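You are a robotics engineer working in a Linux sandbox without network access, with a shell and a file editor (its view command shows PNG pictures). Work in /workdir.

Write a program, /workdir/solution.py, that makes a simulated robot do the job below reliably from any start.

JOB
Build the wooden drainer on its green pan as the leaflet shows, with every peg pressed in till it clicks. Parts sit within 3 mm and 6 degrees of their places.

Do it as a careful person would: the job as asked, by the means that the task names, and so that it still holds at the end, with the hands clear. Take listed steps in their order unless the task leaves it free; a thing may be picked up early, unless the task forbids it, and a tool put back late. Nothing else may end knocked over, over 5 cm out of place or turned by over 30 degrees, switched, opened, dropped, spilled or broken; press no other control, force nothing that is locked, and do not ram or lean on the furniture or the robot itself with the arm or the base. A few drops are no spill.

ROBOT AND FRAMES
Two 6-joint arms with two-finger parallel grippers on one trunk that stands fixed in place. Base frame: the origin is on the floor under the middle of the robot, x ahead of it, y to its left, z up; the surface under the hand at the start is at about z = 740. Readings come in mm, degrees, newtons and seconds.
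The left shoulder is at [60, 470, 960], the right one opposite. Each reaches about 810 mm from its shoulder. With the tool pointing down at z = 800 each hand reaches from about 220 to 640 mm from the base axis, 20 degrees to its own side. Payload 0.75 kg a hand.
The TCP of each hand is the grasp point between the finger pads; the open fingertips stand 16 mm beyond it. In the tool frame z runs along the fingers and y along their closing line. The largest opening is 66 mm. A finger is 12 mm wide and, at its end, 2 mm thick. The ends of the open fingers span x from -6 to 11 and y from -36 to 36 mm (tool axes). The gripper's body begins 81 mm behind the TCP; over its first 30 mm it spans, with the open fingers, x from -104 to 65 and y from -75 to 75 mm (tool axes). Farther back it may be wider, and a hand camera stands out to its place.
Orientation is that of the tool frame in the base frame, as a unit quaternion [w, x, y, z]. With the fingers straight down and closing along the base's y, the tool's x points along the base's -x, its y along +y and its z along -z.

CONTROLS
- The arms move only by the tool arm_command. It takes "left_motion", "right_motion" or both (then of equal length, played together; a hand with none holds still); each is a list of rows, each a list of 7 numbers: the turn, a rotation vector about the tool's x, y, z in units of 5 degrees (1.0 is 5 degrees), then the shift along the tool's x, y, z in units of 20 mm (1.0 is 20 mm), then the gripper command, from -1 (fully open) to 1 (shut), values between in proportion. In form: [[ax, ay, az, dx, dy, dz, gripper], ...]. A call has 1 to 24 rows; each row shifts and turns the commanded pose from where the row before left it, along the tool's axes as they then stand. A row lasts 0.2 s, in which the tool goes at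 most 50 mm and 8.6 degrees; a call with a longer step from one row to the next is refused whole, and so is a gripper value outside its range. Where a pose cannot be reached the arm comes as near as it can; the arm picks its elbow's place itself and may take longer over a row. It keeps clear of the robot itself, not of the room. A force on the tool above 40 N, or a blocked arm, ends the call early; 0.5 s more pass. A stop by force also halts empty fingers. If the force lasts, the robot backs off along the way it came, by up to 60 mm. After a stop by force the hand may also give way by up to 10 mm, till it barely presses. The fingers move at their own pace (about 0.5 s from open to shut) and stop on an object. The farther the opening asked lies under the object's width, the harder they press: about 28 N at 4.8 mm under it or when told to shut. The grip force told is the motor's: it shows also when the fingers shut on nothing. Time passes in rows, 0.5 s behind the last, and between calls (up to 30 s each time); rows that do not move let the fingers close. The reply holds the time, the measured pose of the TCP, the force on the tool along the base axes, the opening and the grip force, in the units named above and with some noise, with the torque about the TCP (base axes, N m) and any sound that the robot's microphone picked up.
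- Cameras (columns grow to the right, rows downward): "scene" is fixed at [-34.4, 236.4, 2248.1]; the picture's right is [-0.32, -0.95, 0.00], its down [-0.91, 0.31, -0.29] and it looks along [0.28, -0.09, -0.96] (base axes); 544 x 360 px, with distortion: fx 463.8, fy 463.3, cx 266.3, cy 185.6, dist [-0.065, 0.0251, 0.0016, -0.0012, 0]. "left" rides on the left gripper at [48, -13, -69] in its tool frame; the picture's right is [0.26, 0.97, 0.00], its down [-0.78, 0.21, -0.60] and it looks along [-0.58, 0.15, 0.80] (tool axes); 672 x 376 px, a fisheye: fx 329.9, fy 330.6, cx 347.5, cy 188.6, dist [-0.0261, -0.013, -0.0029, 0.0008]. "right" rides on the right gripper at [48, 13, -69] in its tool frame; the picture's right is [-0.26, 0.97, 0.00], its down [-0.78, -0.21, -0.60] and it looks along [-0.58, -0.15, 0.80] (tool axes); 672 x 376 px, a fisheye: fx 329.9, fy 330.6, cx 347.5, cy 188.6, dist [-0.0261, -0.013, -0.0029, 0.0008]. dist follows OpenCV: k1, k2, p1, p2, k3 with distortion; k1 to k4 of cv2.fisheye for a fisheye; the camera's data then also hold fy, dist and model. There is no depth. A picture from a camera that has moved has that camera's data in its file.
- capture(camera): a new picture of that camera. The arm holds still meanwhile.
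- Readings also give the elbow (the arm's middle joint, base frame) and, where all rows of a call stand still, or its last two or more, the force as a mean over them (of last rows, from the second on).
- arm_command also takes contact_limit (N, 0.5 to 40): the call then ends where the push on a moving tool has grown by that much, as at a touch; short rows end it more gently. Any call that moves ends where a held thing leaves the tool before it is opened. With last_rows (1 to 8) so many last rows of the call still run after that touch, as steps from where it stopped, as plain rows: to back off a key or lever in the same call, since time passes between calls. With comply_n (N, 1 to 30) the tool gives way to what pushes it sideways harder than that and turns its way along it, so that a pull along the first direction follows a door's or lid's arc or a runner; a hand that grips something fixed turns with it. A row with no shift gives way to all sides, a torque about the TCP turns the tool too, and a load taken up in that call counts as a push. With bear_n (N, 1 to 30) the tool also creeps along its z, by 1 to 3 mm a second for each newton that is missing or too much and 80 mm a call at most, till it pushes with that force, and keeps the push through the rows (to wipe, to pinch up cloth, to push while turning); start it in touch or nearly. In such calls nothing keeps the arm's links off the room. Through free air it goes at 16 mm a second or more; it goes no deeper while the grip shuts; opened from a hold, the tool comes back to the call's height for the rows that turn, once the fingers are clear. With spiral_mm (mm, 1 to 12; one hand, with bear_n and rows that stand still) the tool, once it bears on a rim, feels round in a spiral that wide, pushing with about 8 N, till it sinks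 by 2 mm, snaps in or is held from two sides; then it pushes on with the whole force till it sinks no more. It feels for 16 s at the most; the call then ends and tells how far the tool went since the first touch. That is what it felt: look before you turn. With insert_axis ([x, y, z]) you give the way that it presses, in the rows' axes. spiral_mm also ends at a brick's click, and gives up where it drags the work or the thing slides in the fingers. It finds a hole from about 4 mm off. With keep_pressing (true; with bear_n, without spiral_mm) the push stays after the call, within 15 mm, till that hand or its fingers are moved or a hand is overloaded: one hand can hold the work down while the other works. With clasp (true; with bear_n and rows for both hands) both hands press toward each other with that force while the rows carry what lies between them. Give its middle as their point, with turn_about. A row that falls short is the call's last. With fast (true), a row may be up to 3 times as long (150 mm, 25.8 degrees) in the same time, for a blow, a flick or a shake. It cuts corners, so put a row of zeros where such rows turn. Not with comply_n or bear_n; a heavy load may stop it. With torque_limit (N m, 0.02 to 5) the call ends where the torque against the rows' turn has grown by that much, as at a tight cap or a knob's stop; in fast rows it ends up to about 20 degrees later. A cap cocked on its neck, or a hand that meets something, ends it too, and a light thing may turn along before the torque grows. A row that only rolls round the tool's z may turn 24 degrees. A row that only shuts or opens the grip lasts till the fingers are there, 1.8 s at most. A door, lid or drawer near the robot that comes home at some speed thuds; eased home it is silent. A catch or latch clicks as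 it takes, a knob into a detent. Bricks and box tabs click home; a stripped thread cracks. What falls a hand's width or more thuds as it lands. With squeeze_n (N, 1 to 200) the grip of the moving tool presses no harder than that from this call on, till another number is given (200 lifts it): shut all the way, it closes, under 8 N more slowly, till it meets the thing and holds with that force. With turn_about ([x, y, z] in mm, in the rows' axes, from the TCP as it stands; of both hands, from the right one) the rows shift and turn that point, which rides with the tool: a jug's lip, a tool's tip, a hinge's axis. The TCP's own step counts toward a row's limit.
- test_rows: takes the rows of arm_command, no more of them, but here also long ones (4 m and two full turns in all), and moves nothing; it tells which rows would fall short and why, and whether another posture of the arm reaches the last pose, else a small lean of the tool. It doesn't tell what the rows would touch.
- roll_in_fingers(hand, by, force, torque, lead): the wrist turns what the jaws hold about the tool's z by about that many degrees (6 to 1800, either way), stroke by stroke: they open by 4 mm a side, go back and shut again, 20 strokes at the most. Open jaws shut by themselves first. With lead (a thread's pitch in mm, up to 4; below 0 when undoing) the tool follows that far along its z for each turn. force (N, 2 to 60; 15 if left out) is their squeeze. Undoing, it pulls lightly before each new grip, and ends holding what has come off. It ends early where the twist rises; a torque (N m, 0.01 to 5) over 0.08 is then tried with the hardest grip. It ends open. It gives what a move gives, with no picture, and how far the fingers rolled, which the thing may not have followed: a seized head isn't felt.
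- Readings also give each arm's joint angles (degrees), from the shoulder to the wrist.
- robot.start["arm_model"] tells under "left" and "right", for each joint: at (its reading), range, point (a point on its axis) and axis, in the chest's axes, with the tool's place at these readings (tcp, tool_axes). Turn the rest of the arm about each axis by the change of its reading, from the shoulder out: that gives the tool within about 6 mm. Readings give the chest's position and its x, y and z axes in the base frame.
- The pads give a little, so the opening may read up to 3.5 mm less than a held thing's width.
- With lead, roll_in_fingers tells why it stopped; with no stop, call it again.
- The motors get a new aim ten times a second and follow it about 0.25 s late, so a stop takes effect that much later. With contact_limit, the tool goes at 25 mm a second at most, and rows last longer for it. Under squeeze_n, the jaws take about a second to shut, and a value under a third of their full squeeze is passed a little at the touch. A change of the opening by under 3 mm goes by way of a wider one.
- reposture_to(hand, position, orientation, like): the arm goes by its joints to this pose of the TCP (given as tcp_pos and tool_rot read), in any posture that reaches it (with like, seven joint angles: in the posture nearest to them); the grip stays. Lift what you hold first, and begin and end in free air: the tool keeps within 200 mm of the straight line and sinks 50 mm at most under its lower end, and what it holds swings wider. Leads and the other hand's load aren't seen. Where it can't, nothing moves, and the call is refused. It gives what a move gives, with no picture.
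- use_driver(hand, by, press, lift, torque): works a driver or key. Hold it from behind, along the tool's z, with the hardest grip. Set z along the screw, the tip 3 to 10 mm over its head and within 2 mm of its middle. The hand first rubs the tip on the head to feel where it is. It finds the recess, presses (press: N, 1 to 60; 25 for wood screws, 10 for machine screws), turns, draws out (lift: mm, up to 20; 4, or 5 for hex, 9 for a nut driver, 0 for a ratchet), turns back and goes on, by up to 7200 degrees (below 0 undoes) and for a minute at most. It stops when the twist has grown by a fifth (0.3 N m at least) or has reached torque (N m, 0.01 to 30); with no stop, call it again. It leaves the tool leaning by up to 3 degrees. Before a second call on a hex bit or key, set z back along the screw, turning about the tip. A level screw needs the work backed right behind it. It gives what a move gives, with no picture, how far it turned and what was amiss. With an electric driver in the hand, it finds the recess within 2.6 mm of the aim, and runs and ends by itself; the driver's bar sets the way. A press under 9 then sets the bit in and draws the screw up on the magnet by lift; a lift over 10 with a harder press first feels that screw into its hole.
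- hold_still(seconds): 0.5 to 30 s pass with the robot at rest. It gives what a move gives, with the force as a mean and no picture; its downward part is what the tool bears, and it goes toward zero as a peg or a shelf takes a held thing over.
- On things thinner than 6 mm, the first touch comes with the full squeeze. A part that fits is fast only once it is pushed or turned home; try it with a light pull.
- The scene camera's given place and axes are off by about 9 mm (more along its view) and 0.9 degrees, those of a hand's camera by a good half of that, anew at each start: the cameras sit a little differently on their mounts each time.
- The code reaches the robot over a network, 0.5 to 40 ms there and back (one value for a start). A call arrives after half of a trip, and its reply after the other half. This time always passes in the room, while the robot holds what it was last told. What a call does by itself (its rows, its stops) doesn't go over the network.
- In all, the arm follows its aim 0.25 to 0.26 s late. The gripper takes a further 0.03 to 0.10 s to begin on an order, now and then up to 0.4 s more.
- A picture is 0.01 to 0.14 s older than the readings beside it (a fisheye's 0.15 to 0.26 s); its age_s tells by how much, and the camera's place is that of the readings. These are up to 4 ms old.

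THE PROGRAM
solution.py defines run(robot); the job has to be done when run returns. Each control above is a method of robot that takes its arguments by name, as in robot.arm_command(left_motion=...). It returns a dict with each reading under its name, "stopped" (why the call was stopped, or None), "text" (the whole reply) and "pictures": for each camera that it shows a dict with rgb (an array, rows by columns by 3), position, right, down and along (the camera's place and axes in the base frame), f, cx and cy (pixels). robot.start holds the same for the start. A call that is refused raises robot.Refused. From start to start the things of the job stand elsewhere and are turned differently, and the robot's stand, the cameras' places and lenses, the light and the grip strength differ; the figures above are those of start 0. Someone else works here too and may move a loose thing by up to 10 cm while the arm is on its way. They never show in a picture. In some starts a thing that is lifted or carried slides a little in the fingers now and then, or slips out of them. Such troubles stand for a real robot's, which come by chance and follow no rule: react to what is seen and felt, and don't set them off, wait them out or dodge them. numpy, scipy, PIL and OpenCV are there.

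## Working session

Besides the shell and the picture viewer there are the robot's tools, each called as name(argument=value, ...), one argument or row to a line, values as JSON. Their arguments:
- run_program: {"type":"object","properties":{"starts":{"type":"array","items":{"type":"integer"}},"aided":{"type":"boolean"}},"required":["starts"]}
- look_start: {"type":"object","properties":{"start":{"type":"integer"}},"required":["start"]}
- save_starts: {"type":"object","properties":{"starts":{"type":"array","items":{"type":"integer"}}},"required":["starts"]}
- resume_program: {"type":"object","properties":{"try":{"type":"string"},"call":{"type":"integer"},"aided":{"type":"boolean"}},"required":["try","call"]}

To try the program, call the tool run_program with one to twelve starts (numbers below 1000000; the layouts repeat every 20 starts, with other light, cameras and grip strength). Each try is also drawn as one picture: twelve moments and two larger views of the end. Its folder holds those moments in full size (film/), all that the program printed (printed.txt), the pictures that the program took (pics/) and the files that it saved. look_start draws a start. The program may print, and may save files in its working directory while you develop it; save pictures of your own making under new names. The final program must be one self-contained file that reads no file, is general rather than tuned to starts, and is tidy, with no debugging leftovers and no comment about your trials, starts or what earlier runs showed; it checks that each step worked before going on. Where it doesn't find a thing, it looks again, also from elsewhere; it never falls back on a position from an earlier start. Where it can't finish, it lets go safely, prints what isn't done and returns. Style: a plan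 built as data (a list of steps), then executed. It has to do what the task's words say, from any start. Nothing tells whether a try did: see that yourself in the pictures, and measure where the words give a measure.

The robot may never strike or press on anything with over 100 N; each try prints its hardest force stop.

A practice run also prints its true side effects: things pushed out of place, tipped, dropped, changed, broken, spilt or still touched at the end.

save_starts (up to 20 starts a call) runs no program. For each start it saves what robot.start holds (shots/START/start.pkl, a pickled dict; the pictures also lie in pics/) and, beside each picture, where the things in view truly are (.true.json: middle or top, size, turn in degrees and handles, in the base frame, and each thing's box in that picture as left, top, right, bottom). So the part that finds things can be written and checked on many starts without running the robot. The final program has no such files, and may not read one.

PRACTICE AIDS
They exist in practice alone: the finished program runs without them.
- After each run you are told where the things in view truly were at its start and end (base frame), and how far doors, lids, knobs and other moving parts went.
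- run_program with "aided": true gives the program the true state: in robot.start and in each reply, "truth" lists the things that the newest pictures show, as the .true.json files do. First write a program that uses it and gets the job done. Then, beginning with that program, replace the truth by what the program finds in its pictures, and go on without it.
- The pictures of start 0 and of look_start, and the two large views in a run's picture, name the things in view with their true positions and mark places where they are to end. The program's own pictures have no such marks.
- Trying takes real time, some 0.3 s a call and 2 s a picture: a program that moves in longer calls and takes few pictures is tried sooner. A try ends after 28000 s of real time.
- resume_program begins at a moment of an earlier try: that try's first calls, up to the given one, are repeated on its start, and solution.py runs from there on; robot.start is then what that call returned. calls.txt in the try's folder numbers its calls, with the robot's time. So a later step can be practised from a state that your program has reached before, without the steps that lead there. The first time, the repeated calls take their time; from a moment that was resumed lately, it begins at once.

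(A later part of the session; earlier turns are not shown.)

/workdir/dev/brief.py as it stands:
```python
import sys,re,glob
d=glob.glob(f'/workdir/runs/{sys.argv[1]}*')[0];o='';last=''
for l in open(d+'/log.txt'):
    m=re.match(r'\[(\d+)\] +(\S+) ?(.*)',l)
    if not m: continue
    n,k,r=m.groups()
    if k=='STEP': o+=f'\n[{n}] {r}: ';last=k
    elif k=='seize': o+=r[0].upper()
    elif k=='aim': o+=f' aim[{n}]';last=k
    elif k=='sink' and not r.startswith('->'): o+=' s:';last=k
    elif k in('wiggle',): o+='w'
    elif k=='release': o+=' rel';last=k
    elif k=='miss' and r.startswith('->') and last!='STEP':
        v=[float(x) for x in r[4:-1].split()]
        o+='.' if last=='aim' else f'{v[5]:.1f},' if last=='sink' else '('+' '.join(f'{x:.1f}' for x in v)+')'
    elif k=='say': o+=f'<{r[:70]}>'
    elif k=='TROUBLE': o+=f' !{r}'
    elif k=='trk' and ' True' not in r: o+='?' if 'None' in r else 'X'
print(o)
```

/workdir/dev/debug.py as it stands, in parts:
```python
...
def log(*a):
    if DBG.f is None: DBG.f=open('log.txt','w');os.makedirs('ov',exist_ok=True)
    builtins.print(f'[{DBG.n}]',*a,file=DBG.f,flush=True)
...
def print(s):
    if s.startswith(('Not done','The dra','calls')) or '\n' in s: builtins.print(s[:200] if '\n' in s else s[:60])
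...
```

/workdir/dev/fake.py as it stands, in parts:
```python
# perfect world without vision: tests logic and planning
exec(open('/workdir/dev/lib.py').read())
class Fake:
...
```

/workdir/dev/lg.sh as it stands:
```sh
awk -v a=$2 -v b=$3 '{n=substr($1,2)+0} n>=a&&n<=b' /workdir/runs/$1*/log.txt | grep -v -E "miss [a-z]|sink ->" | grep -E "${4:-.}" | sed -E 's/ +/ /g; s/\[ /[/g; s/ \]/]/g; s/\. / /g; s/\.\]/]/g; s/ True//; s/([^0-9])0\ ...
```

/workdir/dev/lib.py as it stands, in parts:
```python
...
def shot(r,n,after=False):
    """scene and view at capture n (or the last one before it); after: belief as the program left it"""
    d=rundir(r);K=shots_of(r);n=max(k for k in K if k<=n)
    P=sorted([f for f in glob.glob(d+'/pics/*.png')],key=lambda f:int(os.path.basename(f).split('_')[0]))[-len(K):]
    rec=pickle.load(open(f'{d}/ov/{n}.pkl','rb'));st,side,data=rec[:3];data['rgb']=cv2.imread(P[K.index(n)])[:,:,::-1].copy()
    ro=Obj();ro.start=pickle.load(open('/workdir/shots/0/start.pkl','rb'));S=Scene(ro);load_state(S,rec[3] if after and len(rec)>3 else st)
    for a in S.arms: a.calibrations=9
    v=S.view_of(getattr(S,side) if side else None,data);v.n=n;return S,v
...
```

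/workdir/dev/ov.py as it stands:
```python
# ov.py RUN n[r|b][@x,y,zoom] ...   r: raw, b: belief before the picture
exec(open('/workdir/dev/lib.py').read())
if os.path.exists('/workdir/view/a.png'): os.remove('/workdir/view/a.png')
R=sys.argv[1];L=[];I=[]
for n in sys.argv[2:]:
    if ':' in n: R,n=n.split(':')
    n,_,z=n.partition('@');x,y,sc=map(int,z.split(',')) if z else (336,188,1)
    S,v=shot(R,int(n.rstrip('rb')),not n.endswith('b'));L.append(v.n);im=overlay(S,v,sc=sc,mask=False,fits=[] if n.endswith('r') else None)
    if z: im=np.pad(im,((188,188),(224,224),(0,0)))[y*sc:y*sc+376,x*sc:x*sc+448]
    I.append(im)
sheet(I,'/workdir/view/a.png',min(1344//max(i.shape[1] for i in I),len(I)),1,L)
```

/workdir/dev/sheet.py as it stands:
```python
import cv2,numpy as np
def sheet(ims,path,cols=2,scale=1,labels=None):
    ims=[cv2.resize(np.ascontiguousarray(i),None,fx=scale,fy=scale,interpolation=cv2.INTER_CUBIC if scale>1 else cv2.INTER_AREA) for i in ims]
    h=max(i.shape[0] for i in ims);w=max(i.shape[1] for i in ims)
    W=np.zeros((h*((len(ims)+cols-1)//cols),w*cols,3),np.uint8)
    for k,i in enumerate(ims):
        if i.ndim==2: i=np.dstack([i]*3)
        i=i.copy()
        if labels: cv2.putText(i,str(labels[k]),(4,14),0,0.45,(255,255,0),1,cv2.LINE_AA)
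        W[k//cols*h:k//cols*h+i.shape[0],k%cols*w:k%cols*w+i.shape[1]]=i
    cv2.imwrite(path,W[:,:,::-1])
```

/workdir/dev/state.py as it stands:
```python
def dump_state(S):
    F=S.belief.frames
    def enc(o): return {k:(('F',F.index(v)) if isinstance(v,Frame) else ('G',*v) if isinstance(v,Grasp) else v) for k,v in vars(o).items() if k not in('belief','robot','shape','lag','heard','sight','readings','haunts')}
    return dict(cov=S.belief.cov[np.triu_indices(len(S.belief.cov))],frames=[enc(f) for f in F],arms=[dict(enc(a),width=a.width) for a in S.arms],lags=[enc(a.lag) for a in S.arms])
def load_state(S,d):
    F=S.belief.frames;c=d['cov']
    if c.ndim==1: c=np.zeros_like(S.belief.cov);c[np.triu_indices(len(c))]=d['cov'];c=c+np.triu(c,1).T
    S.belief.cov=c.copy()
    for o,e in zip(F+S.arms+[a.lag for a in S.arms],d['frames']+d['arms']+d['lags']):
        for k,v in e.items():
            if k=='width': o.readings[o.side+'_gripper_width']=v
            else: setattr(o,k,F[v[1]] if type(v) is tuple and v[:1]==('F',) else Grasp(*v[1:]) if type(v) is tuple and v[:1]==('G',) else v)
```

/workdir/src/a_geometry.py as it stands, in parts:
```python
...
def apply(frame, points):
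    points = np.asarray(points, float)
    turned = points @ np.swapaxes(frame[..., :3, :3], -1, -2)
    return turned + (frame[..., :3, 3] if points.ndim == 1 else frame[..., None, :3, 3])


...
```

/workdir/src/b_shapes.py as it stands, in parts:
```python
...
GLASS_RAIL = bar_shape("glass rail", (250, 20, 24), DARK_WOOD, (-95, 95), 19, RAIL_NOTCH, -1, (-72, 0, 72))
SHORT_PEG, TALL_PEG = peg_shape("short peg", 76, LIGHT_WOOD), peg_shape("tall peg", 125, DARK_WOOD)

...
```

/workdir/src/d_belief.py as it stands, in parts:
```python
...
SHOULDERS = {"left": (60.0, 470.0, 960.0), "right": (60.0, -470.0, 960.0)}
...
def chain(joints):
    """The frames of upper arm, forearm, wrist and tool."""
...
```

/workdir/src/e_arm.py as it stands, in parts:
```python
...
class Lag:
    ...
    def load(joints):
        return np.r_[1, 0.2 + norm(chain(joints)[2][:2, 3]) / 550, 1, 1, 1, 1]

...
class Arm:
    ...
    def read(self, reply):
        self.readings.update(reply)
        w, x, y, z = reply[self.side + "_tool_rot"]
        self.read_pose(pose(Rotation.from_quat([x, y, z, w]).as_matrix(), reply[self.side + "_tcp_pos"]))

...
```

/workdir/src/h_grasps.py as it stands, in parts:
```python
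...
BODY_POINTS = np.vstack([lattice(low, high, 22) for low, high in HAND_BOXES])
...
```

```bash
cd /workdir && grep -h "out of reach" runs/01[57]*/log.txt | cut -c1-330; sh dev/lg.sh 017_start57 1035 1066 "mov|TROU|miss|peg|say|push|rel|check" | grep -v "trk . peg stand" | sed 's/short peg/peg/' | cut -c1-90 | tail -3; python dev/brief.py 017_start57 | grep -E "peg 3 front" | cut -c1-260; python dev/brief.py 017_start41 | grep -E "peg 1 front" | cut -c1-260;  python dev/brief.py 017_start59 | grep -E "\] (front|divider)" | cut -c1-360
```

```text
[1008]   say left hand out of reach, approached as far as the arm can: row 16 (row 16: the arm would meet the robot's body; short by 14.0 mm and 3.0 degrees)
[1046]   say left hand out of reach, approached as far as the arm can: row 15 (row 15: the arm would meet the robot's body; short by 19.0 mm and 4.0 degrees)
[1072]   say left hand out of reach, approached as far as the arm can: row 4 (row 4: the arm would meet the robot's body; short by 6.0 mm and 1.0 degrees) | stops so far: 10, the hardest at 52 N | stopped in row 4 (left hand): the force on the tool passed its limit at 40 N (the readings are from after the stop);
[1080]   say left hand out of reach, approached as far as the arm can: row 4 (row 4: the arm would meet the robot's body; short by 4.0 mm and 1.0 degrees) | stops so far: 18, the hardest at 52 N | stopped in row 4 (left hand): the force on the tool passed its limit at 40 N (the readings are from after the stop);
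[1062] mov l [345 166 983] err [.2 -2.3 .6] .5deg q [-60 9 98 31 72 43]
[1064] mov l [214 466 1040] err [-.9 -.7 -.3] .4deg q [-0 -41 128 -0 93 0]
[1066] mov l [441 105 987] err [-.4 2.2 5.3] .5deg q [-36 39 48 -21 98 -67]
[988] peg 3 front: R aim[1003].?........ s:?6.6,8.4,9.2,X2.2, relXXXXX !not found: short peg(70.6 67.0 -72.0 509.2 135.3 4.1)RX !the short peg is not where it was(81.6 61.1 -80.6 524.9 136.1 0.3)RX !the short peg is not where it was(72.9 66.3 -73.4 516.0 138.7
[771] peg 1 front: R aim[783]....... s:8.5,5.1,XX-10.5,XX-10.6, relX(-0.0 1.3 0.0 0.9 -1.3 4.3)(0.3 1.8 0.0 0.1 -0.8 4.2)<heard: snap>
[188] front: LX aim[202]X?.X?.X?.X?.X?.X?.?. s:?14.0,w?11.2, s:?8.5,w?8.6,w?8.6, aim[238]X?.X?.X?.X?.X?.X?.X?.X?. s:?10.3, s:?8.3,w?8.3,w?8.2, aim[274]X?.X?.?.X?.X?.X?.X?. s:?9.0, s:?8.3,w?8.6,w?8.4, !the plate rail does not go in aim[314]??.??.??.??. s:?9.9, s:?1.7, rel?(0.7 0.2 -0.1 0.5 0.0 0.9)
[1036] divider: R aim[1050]......... s:79.8,w72.9, s:53.5, s:27.4, s:4.8, rel(-0.9 -0.6 -0.4 1.1 -0.9 0.0)
```

```bash
cd /workdir && sh dev/lg.sh 017_start57 1025 1043 "mov|TROU|miss|t peg|say|rel" | sed 's/short peg/peg/' | cut -c1-90; grep -E "^\[(999|100[0-3])\].*mov r" runs/017_start57/log.txt; python dev/ov.py 017_start57 1031r@336,130,1 1034r@336,130,1 1037r@336,130,1  1032r@336,130,1 1035r@336,130,1 1038r@336,130,1
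```

```text
[1025] trk L peg sc.77 n38 sh.62 [.3 .1 .2 -3 -0 4.5]
[1026] trk R peg sc.40 n22 sh.49 [.3 -.2 .1 -10.3 0 -5.5]
[1026] miss -> [-1.78 1.07 -.23 -1.47 -1.89 14.25]
[1027] mov r [434 100 850] err [-.6 -1.1 -.7] .4deg
[1028] trk L peg sc.71 n35 sh.56 [.1 3.4 0 -3.8 0 2.9]
[1029] trk R peg sc.59 n16 sh.44 [0 -3 .1 3.8 -.4 -2.2]
[1029] miss -> [.8 .83 -.03 1.4 -1.59 12]
[1029] sink left,right peg 3 of the front rail 8.0 t=1470
[1030] mov r [435 101 844] err [-1.4 -.9 -1.5] .6deg F [-0 -0 -3] [-14.9, -24.4, 4.9]
[1031] trk L peg sc.67 n26 sh.39 [-.1 .4 -.1 -.6 .1 -.7]
[1032] trk R peg sc.39 n25 sh.52 [3.3 -1.5 1.9 -8.8 -.2 -8.3]
[1032] miss -> [-.85 -.53 .17 3.16 -4.24 6.58]
[1032] push_home left,right peg 3 of the front rail t=1472
[1033] mov r [438 103 843] err [.2 1 6.2] .5deg F [-0 -0 -9] [5.8, 12.2, 15.9]
[1034] trk L peg sc.70 n26 sh.39 [-.2 -3 -.1 -1 0 -1]
[1035] trk R peg sc.47 n35 sh.52 [-3.5 -1.9 -2 10.6 -.3 -10.5]
[1035] miss -> [-3.59 -1.33 -.38 1.67 -4.23 8.45]
[1036] mov r [434 101 843] err [-3 -.6 9] .4deg F [-0 -0 -14] [10.8, 21.6, 11.7]
[1037] trk L peg sc.69 n26 sh.39 [-.2 1.9 -.1 -1 .1 -1.1]
[1038] trk R peg sc.44 n36 sh.51 [-3.1 -4.2 -1.7 8.3 -.9 -10.1]
[1038] miss -> [-.62 -.75 -.21 2.04 -4.07 9.18]
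[1039] mov r [434 99 836] err [-3.3 -2.1 3.4] .9deg F [-0 -0 -18] [7.3, 20.4, 25.3]
[1040] trk L peg sc.71 n21 sh.33 [-0 3.2 -0 -.4 -0 -.4]
[1041] trk R peg False sc.39 n34 sh.58 [-3.5 2.6 -1.9 10.4 -1.3 -9.6]
[1041] miss -> [.42 -.49 -.51 .46 -3.59 2.19]
[1041] release right plate rail t=1480
[1043] mov r [433 99 864] err [-.9 .8 -1.4] .2deg
[1002]    mov r [436. 102. 866.] err [ 0.8  0.9 -2.2] 0.4deg q [  60.   56.   41.  -11.   53. -158.]
```

View /workdir/view/a.png

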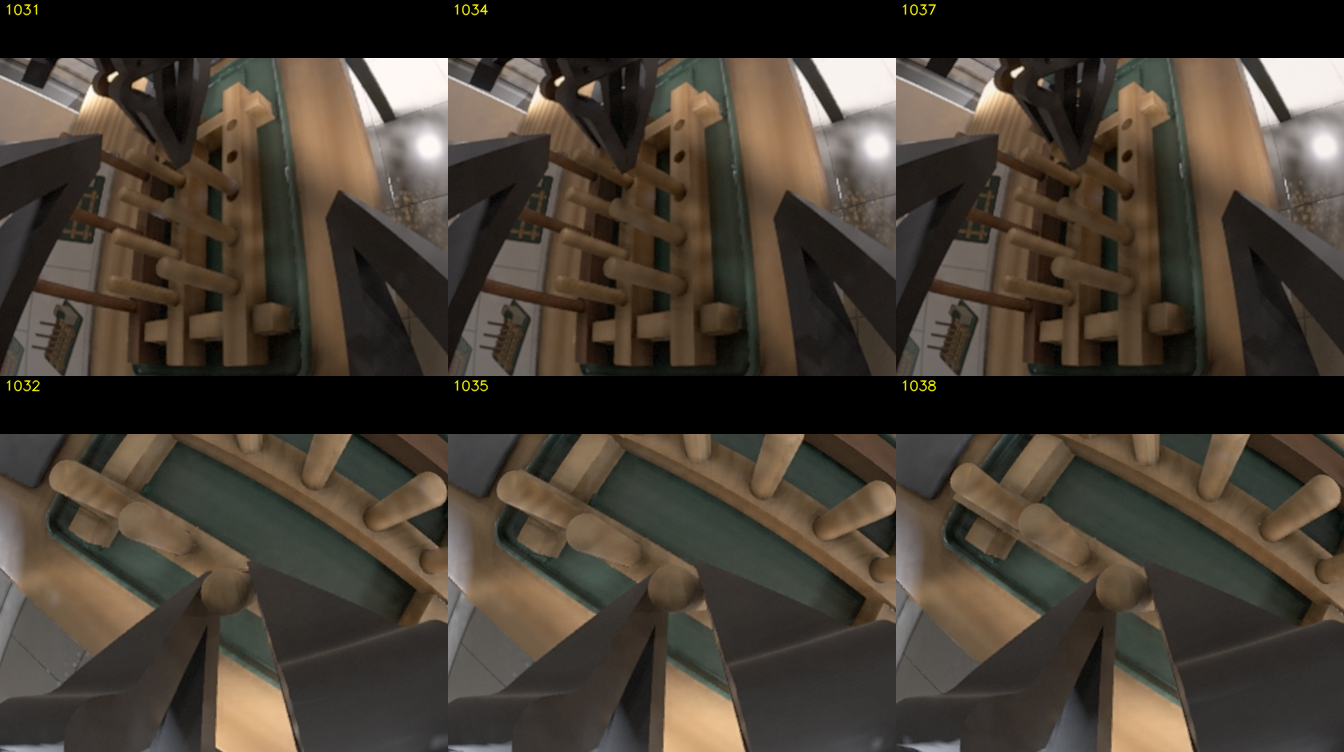

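```bash
cd /workdir && sh dev/lg.sh 017_start59 195 208 "e rail|width" | cut -c1-80 | tail -8; sh dev/lg.sh 017_start54 1042 1054 "t peg" | sed 's/short peg//' | cut -c1-80;  python dev/ov.py 017_start59 198@336,188,1 203@336,188,1 204@336,188,1 017_start54:1048@336,150,2 1051@336,150,2 1054@336,150,2
```

```text
[195] trk L plate rail False sc.45 n353 sh.58 [.1 .7 -.1 -.1 -.1 -.6]
[197] width 19.2 28.1
[199] trk L plate rail sc.52 n300 sh.50 [-3.5 -2.8 .6 -1.9 .6 2.3]
[199] find plate rail t=314
[203] trk R plate rail False sc.33 n251 sh.80 [1.5 -3.4 -3.2 7.9 -2.1 6.2]
[204] trk L plate rail sc.58 n292 sh.49 [.3 .2 -0 -.2 .1 .5]
[206] trk R plate rail False sc.42 n257 sh.79 [.9 -2.2 -0 -0 -.2 1.9]
[207] trk L plate rail sc.59 n297 sh.50 [-3.9 -1.9 .4 -.8 .7 1.1]
[1042] trk R  sc.70 n51 sh.63 [-.5 -.3 .1 -1.3 -.6 2.3]
[1042] find  t=1531
[1042] place right peg 4 of the front rail t=1531
[1044] spot_for right peg 4 of the front rail t=1537
[1046] aim left,right peg 4 of the front rail 16.5 t=1546
[1047] trk L  sc.76 n45 sh.65 [-.2 -3.3 0 2.2 .1 1.4]
[1048] trk R  sc.57 n64 sh.84 [.1 .6 -0 2.1 -1.1 18.5]
[1050] trk L  sc.30 n62 sh.93 [2.4 29.3 -.9 -6.4 -.3 5.6]
[1051] trk R  False sc.50 n47 sh.84 [3.3 -8.8 -.6 1.6 .1 3.7]
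[1053] trk L  sc.47 n46 sh.66 [1.2 5.7 -.2 6.2 -.1 -24.9]
[1054] trk R  sc.56 n59 sh.93 [3.2 -8.3 -.6 1 .2 -.5]
```

View /workdir/view/a.png

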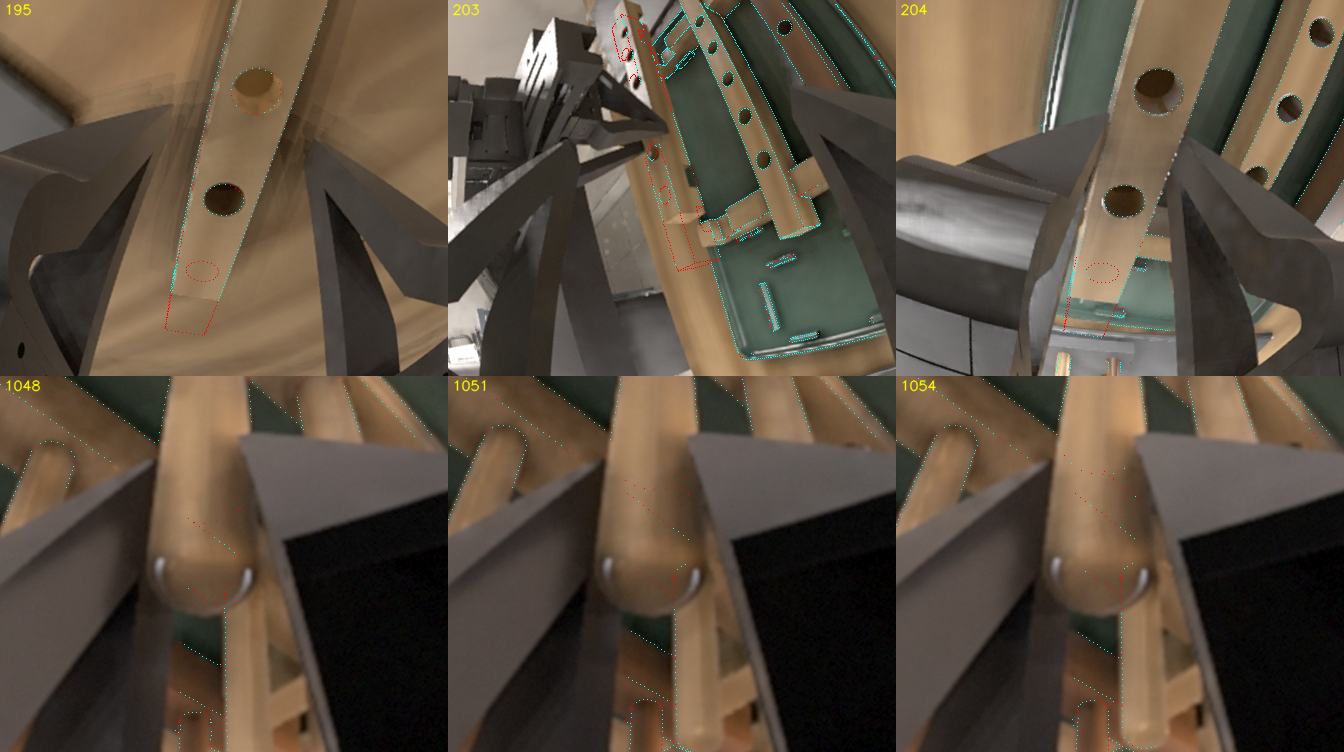

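```bash
cd /workdir && cat dev/drawing.py | head -14; python dev/ov.py 017_start54 1038@336,170,1 1042@336,170,1 1047@336,170,1
```

```text
def overlay(scene,view,things=None,sc=1,fits=None,mask=True):
    im=(255*(view.data['rgb']/255.)**.7).astype(np.uint8)
    if mask: im[view.clear==0,2]=150
    if sc>1: im=cv2.resize(im,None,fx=sc,fy=sc,interpolation=cv2.INTER_CUBIC)
    if fits is None: fits=[(scene.matcher(view,t,True),scene.belief.relative(view.eye,t)[0]) for t in (things or scene.things) if t.found]
    for m,placed in fits:
        rows=m.samples(placed)[0]
        if not len(rows): continue
        uv,n,_,w=m.linearise(placed,rows);ok=view.shows(uv)
        if not ok.any(): continue
        off,cl=view.edges_near(uv[ok],n[ok],rows[ok,7],2);r,t=match(off,cl,.8)
        p=((uv[ok]+.5)*sc).astype(int);im[p[:,1],p[:,0]]=np.where(t[:,None]>.4,(0,255,255),(255,0,0))
    return im
```

View /workdir/view/a.png

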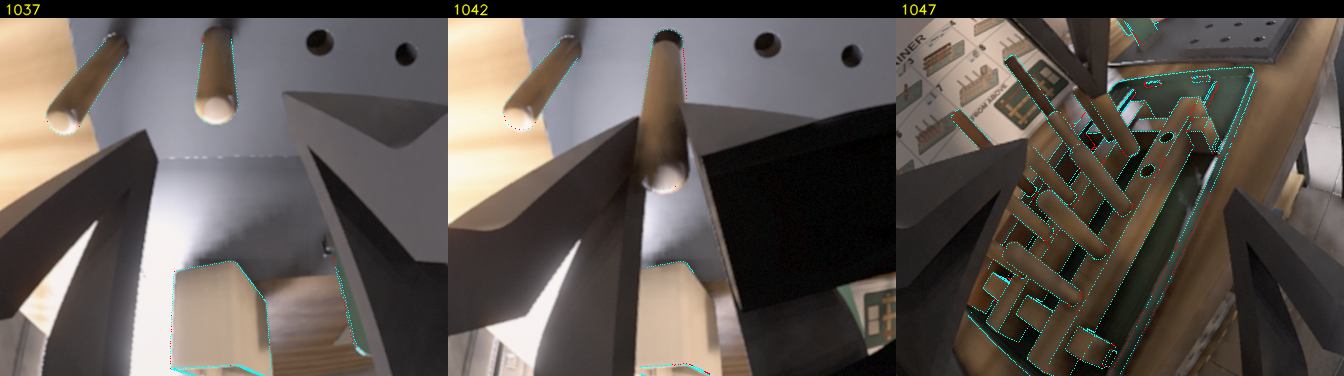

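```bash
cd /workdir && cat > dev/pegs.py <<'E'
exec(open('/workdir/dev/lib.py').read());import re
rows=[]
for d in sorted(glob.glob(f'/workdir/runs/{sys.argv[1]}*')):
    T=open(d+'/log.txt').read()
    for blk in T.split('] STEP ')[1:]:
        if not blk.startswith('peg') or ' aim ' not in blk: continue
        blk=blk[blk.index('] aim '):];blk=blk.split('release')[0]
        if 'sink' not in blk: continue
        a,b=blk.split('] sink',1);n=int(re.findall(r'\[(\d+)\] miss',a)[-1])
        st=pickle.load(open(f'{d}/ov/{n}.pkl','rb'))[3];k=int(st['arms'][1]['load'] is not None);A=st['arms'][k]
        h=st['frames'][A['load'][1]]['local'];q=st['frames'][A['links'][1]]['joints'];own='LR'[k]
        sc=lambda c:np.median([float(x) for x in re.findall(rf'trk {c} \w+ peg \w+ sc(\S+)',a)] or [0])
        rows.append((np.degrees(np.arctan2(h[0,2],-h[2,2])),q[2],a.count('miss'),b.count('wiggle'),len(re.findall(r'-(9|14|18)\.\]',b)),sc(own),sc('RL'[k]),'snap' in b))
R=np.array(rows);print('tilt elbow aims wiggles pushes own obs snap')
for j,E in((0,(-50,-32,-17,-5,5,17,28,50)),(1,(20,38,44,52,65,120))):
    for lo,hi in zip(E,E[1:]):
        m=(R[:,j]>=lo)&(R[:,j]<hi)
        if m.any(): print(m.sum(),R[m].mean(0))
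    print()
E
python dev/pegs.py 017; cat > /tmp/t.py <<'E'
exec(open('/workdir/dev/lib.py').read())
for q1 in([-68,28,138,158,64,47],):
    for s in (.5,.7,.85,1):
        q=np.array([0,-41,128,0,93,0])*(1-s)+s*np.array(q1);u,f,w,t=chain(q);print(q.round(),[(x[:3,3]+SHOULDERS['left']).round() for x in(f,w,t)],apply(t,BODY_POINTS)[:,0].min()+60)
import re
L=[]
for f in glob.glob('runs/01[57]*/log.txt'):
    for m in re.finditer(r'mov (.) .* q \[(.*?)\]',open(f).read()):
        q=np.array(m[2].split(),float);u,fo,w,t=chain(q);s=1 if m[1]=='l' else -1;p=np.vstack([apply(t,BODY_POINTS)])+(60,470*s,960);p=p[p[:,0].argmin()];L.append((*p,*q))
L=np.array(L);print(L[np.argsort(L[:,0])[:4]].round());print(L[np.argsort(-abs(L[:,3]))[:3]].round());print(L[np.argsort(-L[:,4]-L[:,5])[:5]].round())
E
python /tmp/t.py; grep -h -A1 "row 16 (row" runs/01[57]*/log.txt | tail -1
```

```text
tilt elbow aims wiggles pushes own obs snap
6 [-36.16  57.5    6.17   0.17   1.     0.82   0.78   1.  ]
21 [-23.81  53.04   5.1    0.05   1.29   0.82   0.74   0.9 ]
19 [-9.78 49.68  4.74  0.26  1.    0.78  0.76  1.  ]
16 [-0.83 62.11  4.94  0.    1.06  0.73  0.77  1.  ]
5 [24.79 43.03  7.    0.2   1.    0.38  0.71  1.  ]
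6 [34.44 47.2   5.67  0.83  1.33  0.6   0.73  0.83]

3 [-23.71  35.07   4.67   0.     0.67   0.82   0.78   1.  ]
20 [-7.71 41.12  6.    0.35  1.3   0.74  0.74  0.9 ]
26 [-7.11 47.29  5.27  0.23  1.12  0.71  0.74  0.96]
11 [-1.15 56.81  4.91  0.    1.09  0.72  0.76  1.  ]
12 [-11.64  82.7    4.42   0.     1.     0.8    0.79   1.  ]

[-34.  -6. 133.  79.  78.  24.] [array([  81.,  456., 1265.]), array([ 281.,  321., 1086.]), array([ 396.,  475., 1033.])] 231.0369166777265
[-48.   7. 135. 111.  73.  33.] [array([ 126.,  398., 1250.]), array([ 249.,  263., 1013.]), array([ 441.,  317., 1007.])] 210.95573914759075
[-58.  18. 136. 134.  68.  40.] [array([ 139.,  345., 1228.]), array([208., 234., 958.]), array([400., 179., 948.])] 169.03550568046714
[-68  28 138 158  64  47] [array([ 132.,  291., 1197.]), array([160., 223., 906.]), array([290.,  79., 861.])] 108.33866026429078
[[  75.  671. 1068.   71.  -20.  148.  -44.   80.  -20.]
 [  86. -383. 1114.   44.  -47.  155.  -42.   67.  -62.]
 [ 105.  255.  916.  -65.   25.  146.  159.   68.   47.]
 [ 108.  217.  912.  -68.   28.  138.  158.   64.   47.]]
[[ 143.   66.  967.   76.   54.   58.  -50.   75.   36.]
 [ 154.   75.  976.   75.   55.   55.  -47.   53.   57.]
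 [ 164.  -53. 1011.  -74.   52.   55.   39.   70.  -16.]]
[[ 231.  266.  798.  -25.   44.  132. -127.  106.  -48.]
 [ 105.  255.  916.  -65.   25.  146.  159.   68.   47.]
 [ 139.  332.  928.  -51.   17.  152. -158.   63.   59.]
 [ 305.  272.  837.  -17.   50.  119. -113.  109.   70.]
 [ 272.  282.  892.  -18.   47.  120. -102.  113.  137.]]
[1008]    mov l [306. 130. 871.] err [12.2  4.3 11.6] 5.1deg q [-65.  25. 146. 159.  68.  47.]
```

```bash
cd /workdir; wc -l src/*; cp -r src bak/src3
```

```text
   135 src/a_geometry.py
   221 src/b_shapes.py
   124 src/c_view.py
   138 src/d_belief.py
   185 src/e_arm.py
   177 src/f_fit.py
   238 src/g_scene.py
    97 src/h_grasps.py
   252 src/i_planner.py
    99 src/j_looking.py
   281 src/k_handling.py
   161 src/l_plan.py
  2108 total
```

```bash
cd /workdir; cat src/k_handling.py
```

```text
# ---------------------------------------------------------------- handling

# How far a thing may move in the fingers (tool axes), a hand under load, and a thing on its support.
GRIPPED = np.array([1.0, 3.0, 1.0, 1.5, 0.6, 2.0])
SETTLED = np.array([0.15, 0.5, 0.15, 0.2, 0.1, 0.3])
SLID = np.array([2.0, 12.0, 2.0, 5.0, 0.6, 7.0])
FLEXED = np.array([0.15, 0.15, 0.15, 0.4, 0.4, 0.4])
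NUDGED = np.array([0.05, 0.05, 0.4, 1.0, 1.0, 0.1])
HOVER = 24.0
LIGHT_PUSH, FIRM_PUSHES, FINGERTIP_PUSH = 3.0, (9.0, 14.0, 18.0), 24.0
STAGES = {BEARER: (0,), PLATE_RAIL: (12, 2), GLASS_RAIL: (12, 2), SHORT_PEG: (8,), TALL_PEG: (8,), POT: (0,), DIVIDER: (77, 62, 30, 5)}


class Seat:
    """The place of a part, given by the seats of the parts that carry it."""

    def __init__(self, name, shape, parent=None, local=np.eye(4), bearers=()):
        self.name, self.shape, self.parent, self.local, self.bearers = name, shape, parent, local, bearers
        self.thing, self.filled, self.clicked = None, False, False

    @property
    def supports(self):
        return [seat.thing for seat in self.bearers or [self.parent]]

    def pose(self, height=0.0):
        where = self.parent.thing.world() @ self.local
        if self.bearers:
            near, far = (apply(bearer.world(), (self.local[1, 3], 0, 7)) for bearer in self.supports)
            where = pose(swing(where[:3, 0], far - near) @ where[:3, :3], (near + far) / 2)
        return where @ at(0, 0, height)

    def miss(self):
        """The step from the seat to its thing, taken at the underside."""
        foot = at(0, 0, -self.shape.half[2])
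        return step_of(inverse(self.pose() @ foot) @ self.thing.world() @ foot)

    def gaps(self):
        """How far the worse end of the thing is beside the seat, and how far above it."""
        miss, lever = self.miss(), RAD * 0.75 * self.shape.half[0]
        return norm(miss[3:5]) + abs(miss[2]) * lever * (not self.shape.round), miss[5] + abs(miss[1]) * lever

    def holds(self, height=2.8):
        """Whether the thing stands in the seat, at most that far above it."""
        beside, above = self.gaps()
        return beside < 2.8 and above < height and norm(self.miss()[:2]) < 5


class Worker(Scout):
    """Picks things up, passes them from hand to hand and fits them, all by sight."""

    def watch(self, arms, things):
        """Follows the things, after what they stand on, in a picture of each hand.

        Like Scene.track, it tells whether the last one is there.
        """
        scene = self.scene
        grounds = [ground for ground in (scene.pan, scene.stand) if any(thing.rides_on(ground) for thing in things)]
        answers = {thing: set() for thing in grounds + things}
        for arm in filter(None, map(scene.holder, things)):
            arm.check_load()
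            arm.load.doubt(SETTLED)
        for arm in arms:
            view = scene.capture(arm)
            for thing, seen in answers.items():
                slack = 6 * NUDGED if thing in grounds else SLID if scene.holder(thing) else SHOVED
                seen.add(scene.track(view, thing, thing not in grounds, slack))
                if thing in grounds and seen == {False}:
                    break
        for ground in grounds:
            if answers[ground] - {None} == {False}:
                scene.lose(ground)
                raise Trouble(f"the {ground.name} is not where it was")
        return max(answers[things[-1]] - {None}, default=None)

    def close_in(self, arm, thing, grasp, way, opening):
        """Brings the fingers round the thing, coming against that way."""
        def target(gap):
            return shifted(thing.world() @ inverse(grasp.hold), gap * way)

        self.go(arm, arm.solve(target(STAND_OFF)), OPEN)
        for gap in (26, 0):
            seen = self.watch([arm], [thing])
            if seen is False or (gap and not seen):
                if not self.scene.holder(thing):
                    self.scene.lose(thing)
                raise Trouble(f"the {thing.name} is not where it was")
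            arm.opening = opening
            arm.follow(arm.line_to(target(gap)), 0.5)
        self.watch([arm], [thing])
        if norm((target(0) - arm.tool.world())[:3, 3]) > 1.8:
            arm.follow(arm.line_to(target(0)), 0.5)

    def seize(self, arm, thing, grasp, way, opening):
        self.close_in(arm, thing, grasp, way, opening)
        hold = inverse(arm.tool.world()) @ thing.world()
        arm.grip(SHUT)
        if not max(0.2 * grasp.width, grasp.width - 4.5) < arm.width < grasp.width + 2:
            thing.doubt(SLID / 2 if self.scene.holder(thing) else SHOVED)
            raise Trouble(f"the {thing.name} is not gripped")
        offset = step_of(at(*-PINCH) @ hold @ inverse(grasp.hold) @ at(*PINCH)) * (0, 1, 0, 1, 0, 1)
        hold = at(*PINCH) @ stepped(offset) @ at(*-PINCH) @ grasp.hold
        thing.put(arm.tool, hold, GRIPPED, inverse(hold) @ at(*PINCH))
        arm.load, arm.grasp, arm.gripped = thing, grasp, arm.width

    def pick(self, thing, option):
        arm, grasp = option.arm, option.grasp
        thing.relabel(option.turned)
        thing.haunts = [(thing.parent, thing.local)] if thing.parent else []
        boxes = self.planner.obstacles([thing])
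        openings = np.minimum(OPEN, grasp.width + np.array([24, 18, 13, 9, 6]))
        widest = next((opening for opening in openings if self.planner.room_at(arm, option.joints, opening, boxes) > 2), openings[-1])
        self.seize(arm, thing, grasp, EZ, widest)
        arm.shift(35 * EZ)
        self.watch([arm], [thing])

    def hand_over(self, giver, meeting):
        thing, taker = giver.load, self.scene.other(giver)
        self.go(giver, meeting.giver_joints)
        thing.doubt(GRIPPED)
        self.watch([giver], [thing])
        giver.tool.doubt(2 * FLEXED)
        thing.relabel(meeting.turned)
        way = -(thing.world() @ inverse(meeting.grasp.hold))[:3, 2]
        self.seize(taker, thing, meeting.grasp, way, min(OPEN, meeting.grasp.width + 14))
        giver.load = None
        giver.grip(min(OPEN, giver.grasp.width + 12))
        giver.shift(-STAND_OFF * giver.tool.world()[:3, 2], 0.4)
        self.watch([giver, taker], [thing])

    def spot_for(self, arm, seat):
        """Brings the other hand's camera to where it sees the load meet its seat; gives the hands that watch."""
        thing, other = arm.load, self.scene.other(arm)
        half, entry = thing.shape.half, ENTRY[thing.shape]
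        points = apply(seat.pose(entry), lattice(-half - (8, 8, 0), (half[0] + 8, half[1] + 8, 14 - half[2]), max(14, half[0] / 4)))
        postures = arm.solve(np.array([seat.pose(height) for height in (0, entry + HOVER + 20)]) @ inverse(thing.local))
        busy = [each for joints in postures for each in hand_and_arm(arm, joints)]
        joints = self.planner.vantage(other, points, 150 + half[0] / 2, 50, busy=busy)[1]
        if joints is None:
            return [arm]
        self.go(other, joints, OPEN)
        return [other, arm]

    @staticmethod
    def lower(arm, seat, height, push=None):
        arm.follow(arm.line_to(seat.pose(height) @ inverse(arm.load.local)), 0.25, None if push is None else -push * EZ)

    def aim(self, eyes, seat, height):
        """Brings the load to that height right over its seat."""
        arm, leeway = eyes[-1], 0.5 if seat.bearers or seat.shape is DIVIDER else 0.8
        for tries, extra in enumerate((10, 4, 1.5, 1, 0.5, 0, 0, 0, None)):
            if self.watch(eyes, seat.supports + [arm.load]) is False:
                raise Trouble(f"the {arm.load.name} is not seen in the hand")
            beside, above = seat.gaps()
            if extra is None or (above < height + 5 and beside < leeway + 0.06 * tries):
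                return
            self.lower(arm, seat, height + extra)

    def feel(self, eyes, seat):
        """Sees where the load and its supports have got to in touch; gives its height over the seat."""
        arm = eyes[-1]
        self.scene.pan.doubt(NUDGED)
        for thing in seat.supports:
            thing.doubt(NUDGED / 2)
        arm.tool.doubt(FLEXED)
        arm.load.doubt(2 * SETTLED)
        self.watch(eyes, seat.supports + [arm.load])
        return seat.gaps()[1]

    @staticmethod
    def wiggle(arm, seat, height, radius):
        angles = np.linspace(0, 720, 49)
        ring = rz(angles)[:, :, 0] * radius * np.sin(angles * RAD / 4)[:, None]
        arm.follow(arm.solve(shifted(seat.pose(height) @ inverse(arm.load.local), ring)), radius / 70, -LIGHT_PUSH * EZ)

    def sink(self, eyes, seat, height):
        """Lowers the load to that height, with small circles where it stands on an edge."""
        self.lower(eyes[-1], seat, height, LIGHT_PUSH)
        for radius in (2, 4, None):
            reached = 0.0 if eyes[-1].heard_click() else self.feel(eyes, seat)
            if reached < height + 3 or radius is None:
                return reached < height + 3
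            self.wiggle(eyes[-1], seat, max(height, reached - 4), radius)

    @staticmethod
    def release(arm, parent=None):
        thing, arm.load = arm.load, None
        thing.put(parent, inverse(parent.world()) @ thing.world() if parent else thing.world(), np.ones(6))
        arm.rest(min(OPEN, arm.grasp.width + 10))
        arm.shift(30 * EZ)
        arm.grip(OPEN)

    def place(self, arm, seat, option):
        thing, entry = arm.load, ENTRY[arm.load.shape]
        thing.relabel(inverse(option.turned))
        thing.haunts = [(seat.parent.thing, seat.local)]
        self.go(arm, arm.solve(seat.pose(entry + HOVER) @ inverse(thing.local)))
        thing.doubt(GRIPPED / 2)
        eyes, arm.heard = self.spot_for(arm, seat), ""
        for _ in range(3):
            self.aim(eyes, seat, entry + 2.5)
            if all(self.sink(eyes, seat, max(height, arm.grasp.drop)) for height in STAGES[thing.shape]):
                break
            self.lower(arm, seat, entry + 12)
        else:
            raise Trouble(f"the {thing.name} does not go in")
        if thing.shape.round:
            self.push_home(eyes, seat)
        self.release(arm, seat.parent.thing)
        thing.local = thing.local @ at(0, 0, -arm.grasp.drop)
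        self.check(seat, eyes)

    def push_home(self, eyes, seat):
        """Presses the peg in till it clicks. One that has lain on the table and stays silent is upside down."""
        arm, peg = eyes[-1], seat.thing
        for push in FIRM_PUSHES:
            if not arm.heard_click():
                self.lower(arm, seat, 0, push)
            if not arm.heard_click():
                self.feel(eyes, seat)
        seat.clicked = arm.heard_click()
        if peg.maybe_reversed and not seat.clicked:
            peg.maybe_reversed = False
            peg.relabel(pose(rx(180)))
            raise Trouble(f"the {peg.name} does not click this way up")

    def press(self, seat):
        """Presses the thing down into its seat with the fingertips."""
        thing = seat.thing
        options = [option for arm in self.scene.arms for option in self.planner.options(thing, thing.world(), arm, presses(thing.shape), 35, True)]
        if not options:
            raise Trouble(f"no hand gets at the top of the {thing.name}")
        _, arm, grasp, turned, _ = min(options, key=lambda option: option.cost)
        grasp, arm.heard = grasp._replace(hold=grasp.hold @ inverse(turned)), ""
        self.close_in(arm, thing, grasp, EZ, grasp.width)
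        force = FINGERTIP_PUSH if thing.shape.round else FIRM_PUSHES[0]
        arm.follow(arm.line_to(shifted(arm.tool.world(), -(seat.gaps()[1] + PRESS_GAP) * EZ)), 0.1, -force * EZ)
        seat.clicked |= arm.heard_click()
        arm.rest()
        arm.shift(30 * EZ)
        arm.grip(OPEN)
        thing.put(seat.parent.thing, seat.local, SHOVED / 3)
        self.check(seat, [arm])

    def check(self, seat, eyes):
        """Sees whether the thing sits in its seat, if need be from elsewhere; a peg must have clicked."""
        thing, tried = seat.thing, []
        if seat.clicked:
            thing.put(seat.parent.thing, seat.local, SNUG)
        seen = self.watch(eyes, seat.supports + [thing]) or seat.clicked
        for _ in range(3):
            if not seen:
                arm = self.face(thing.world()[:3, 3], 200, tried=tried, slant=30)
                seen = arm and self.watch([arm], seat.supports + [thing])
        if not seen:
            self.scene.lose(thing)
        seat.filled = seat.clicked if thing.shape.round else seen and seat.holds()

    def set_down(self, arm):
        thing, tool = arm.load, self.planner.free_spot(arm)
        self.go(arm, arm.solve(shifted(tool, STAND_OFF * EZ)))
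        arm.follow(arm.line_to(tool), 0.25, np.zeros(3))
        self.release(arm)
        self.scene.lose(thing)

    def slide_pan(self, distance):
        """Slides the pan away from the robot, or toward it, by its near wall; gives how far it went."""
        stroke = distance + WALL_GAP / 2 * np.sign(distance)
        pan, (arm, touch) = self.scene.pan, self.planner.shove(stroke)
        self.go(arm, arm.solve(self.planner.near_wall() @ at(0, 0, STAND_OFF) @ touch), OPEN)
        for height in (18, 0):
            if not self.watch([arm], [pan]):
                raise Trouble("the pan's wall is not seen")
            arm.follow(arm.line_to(self.planner.near_wall() @ at(0, 0, height) @ touch), 0.3)
        wall = self.planner.near_wall()
        arm.follow(arm.line_to(wall @ at(stroke, 0, 0) @ touch), 0.12, np.zeros(3))
        pan.local = shifted(pan.local, distance * wall[:3, 0])
        pan.doubt(8 * NUDGED)
        arm.rest()
        arm.shift(40 * EZ - 4 * np.sign(distance) * wall[:3, 0])
        self.study(arm, pan, 2)
        return (inverse(wall) @ self.planner.near_wall())[0, 3]
```

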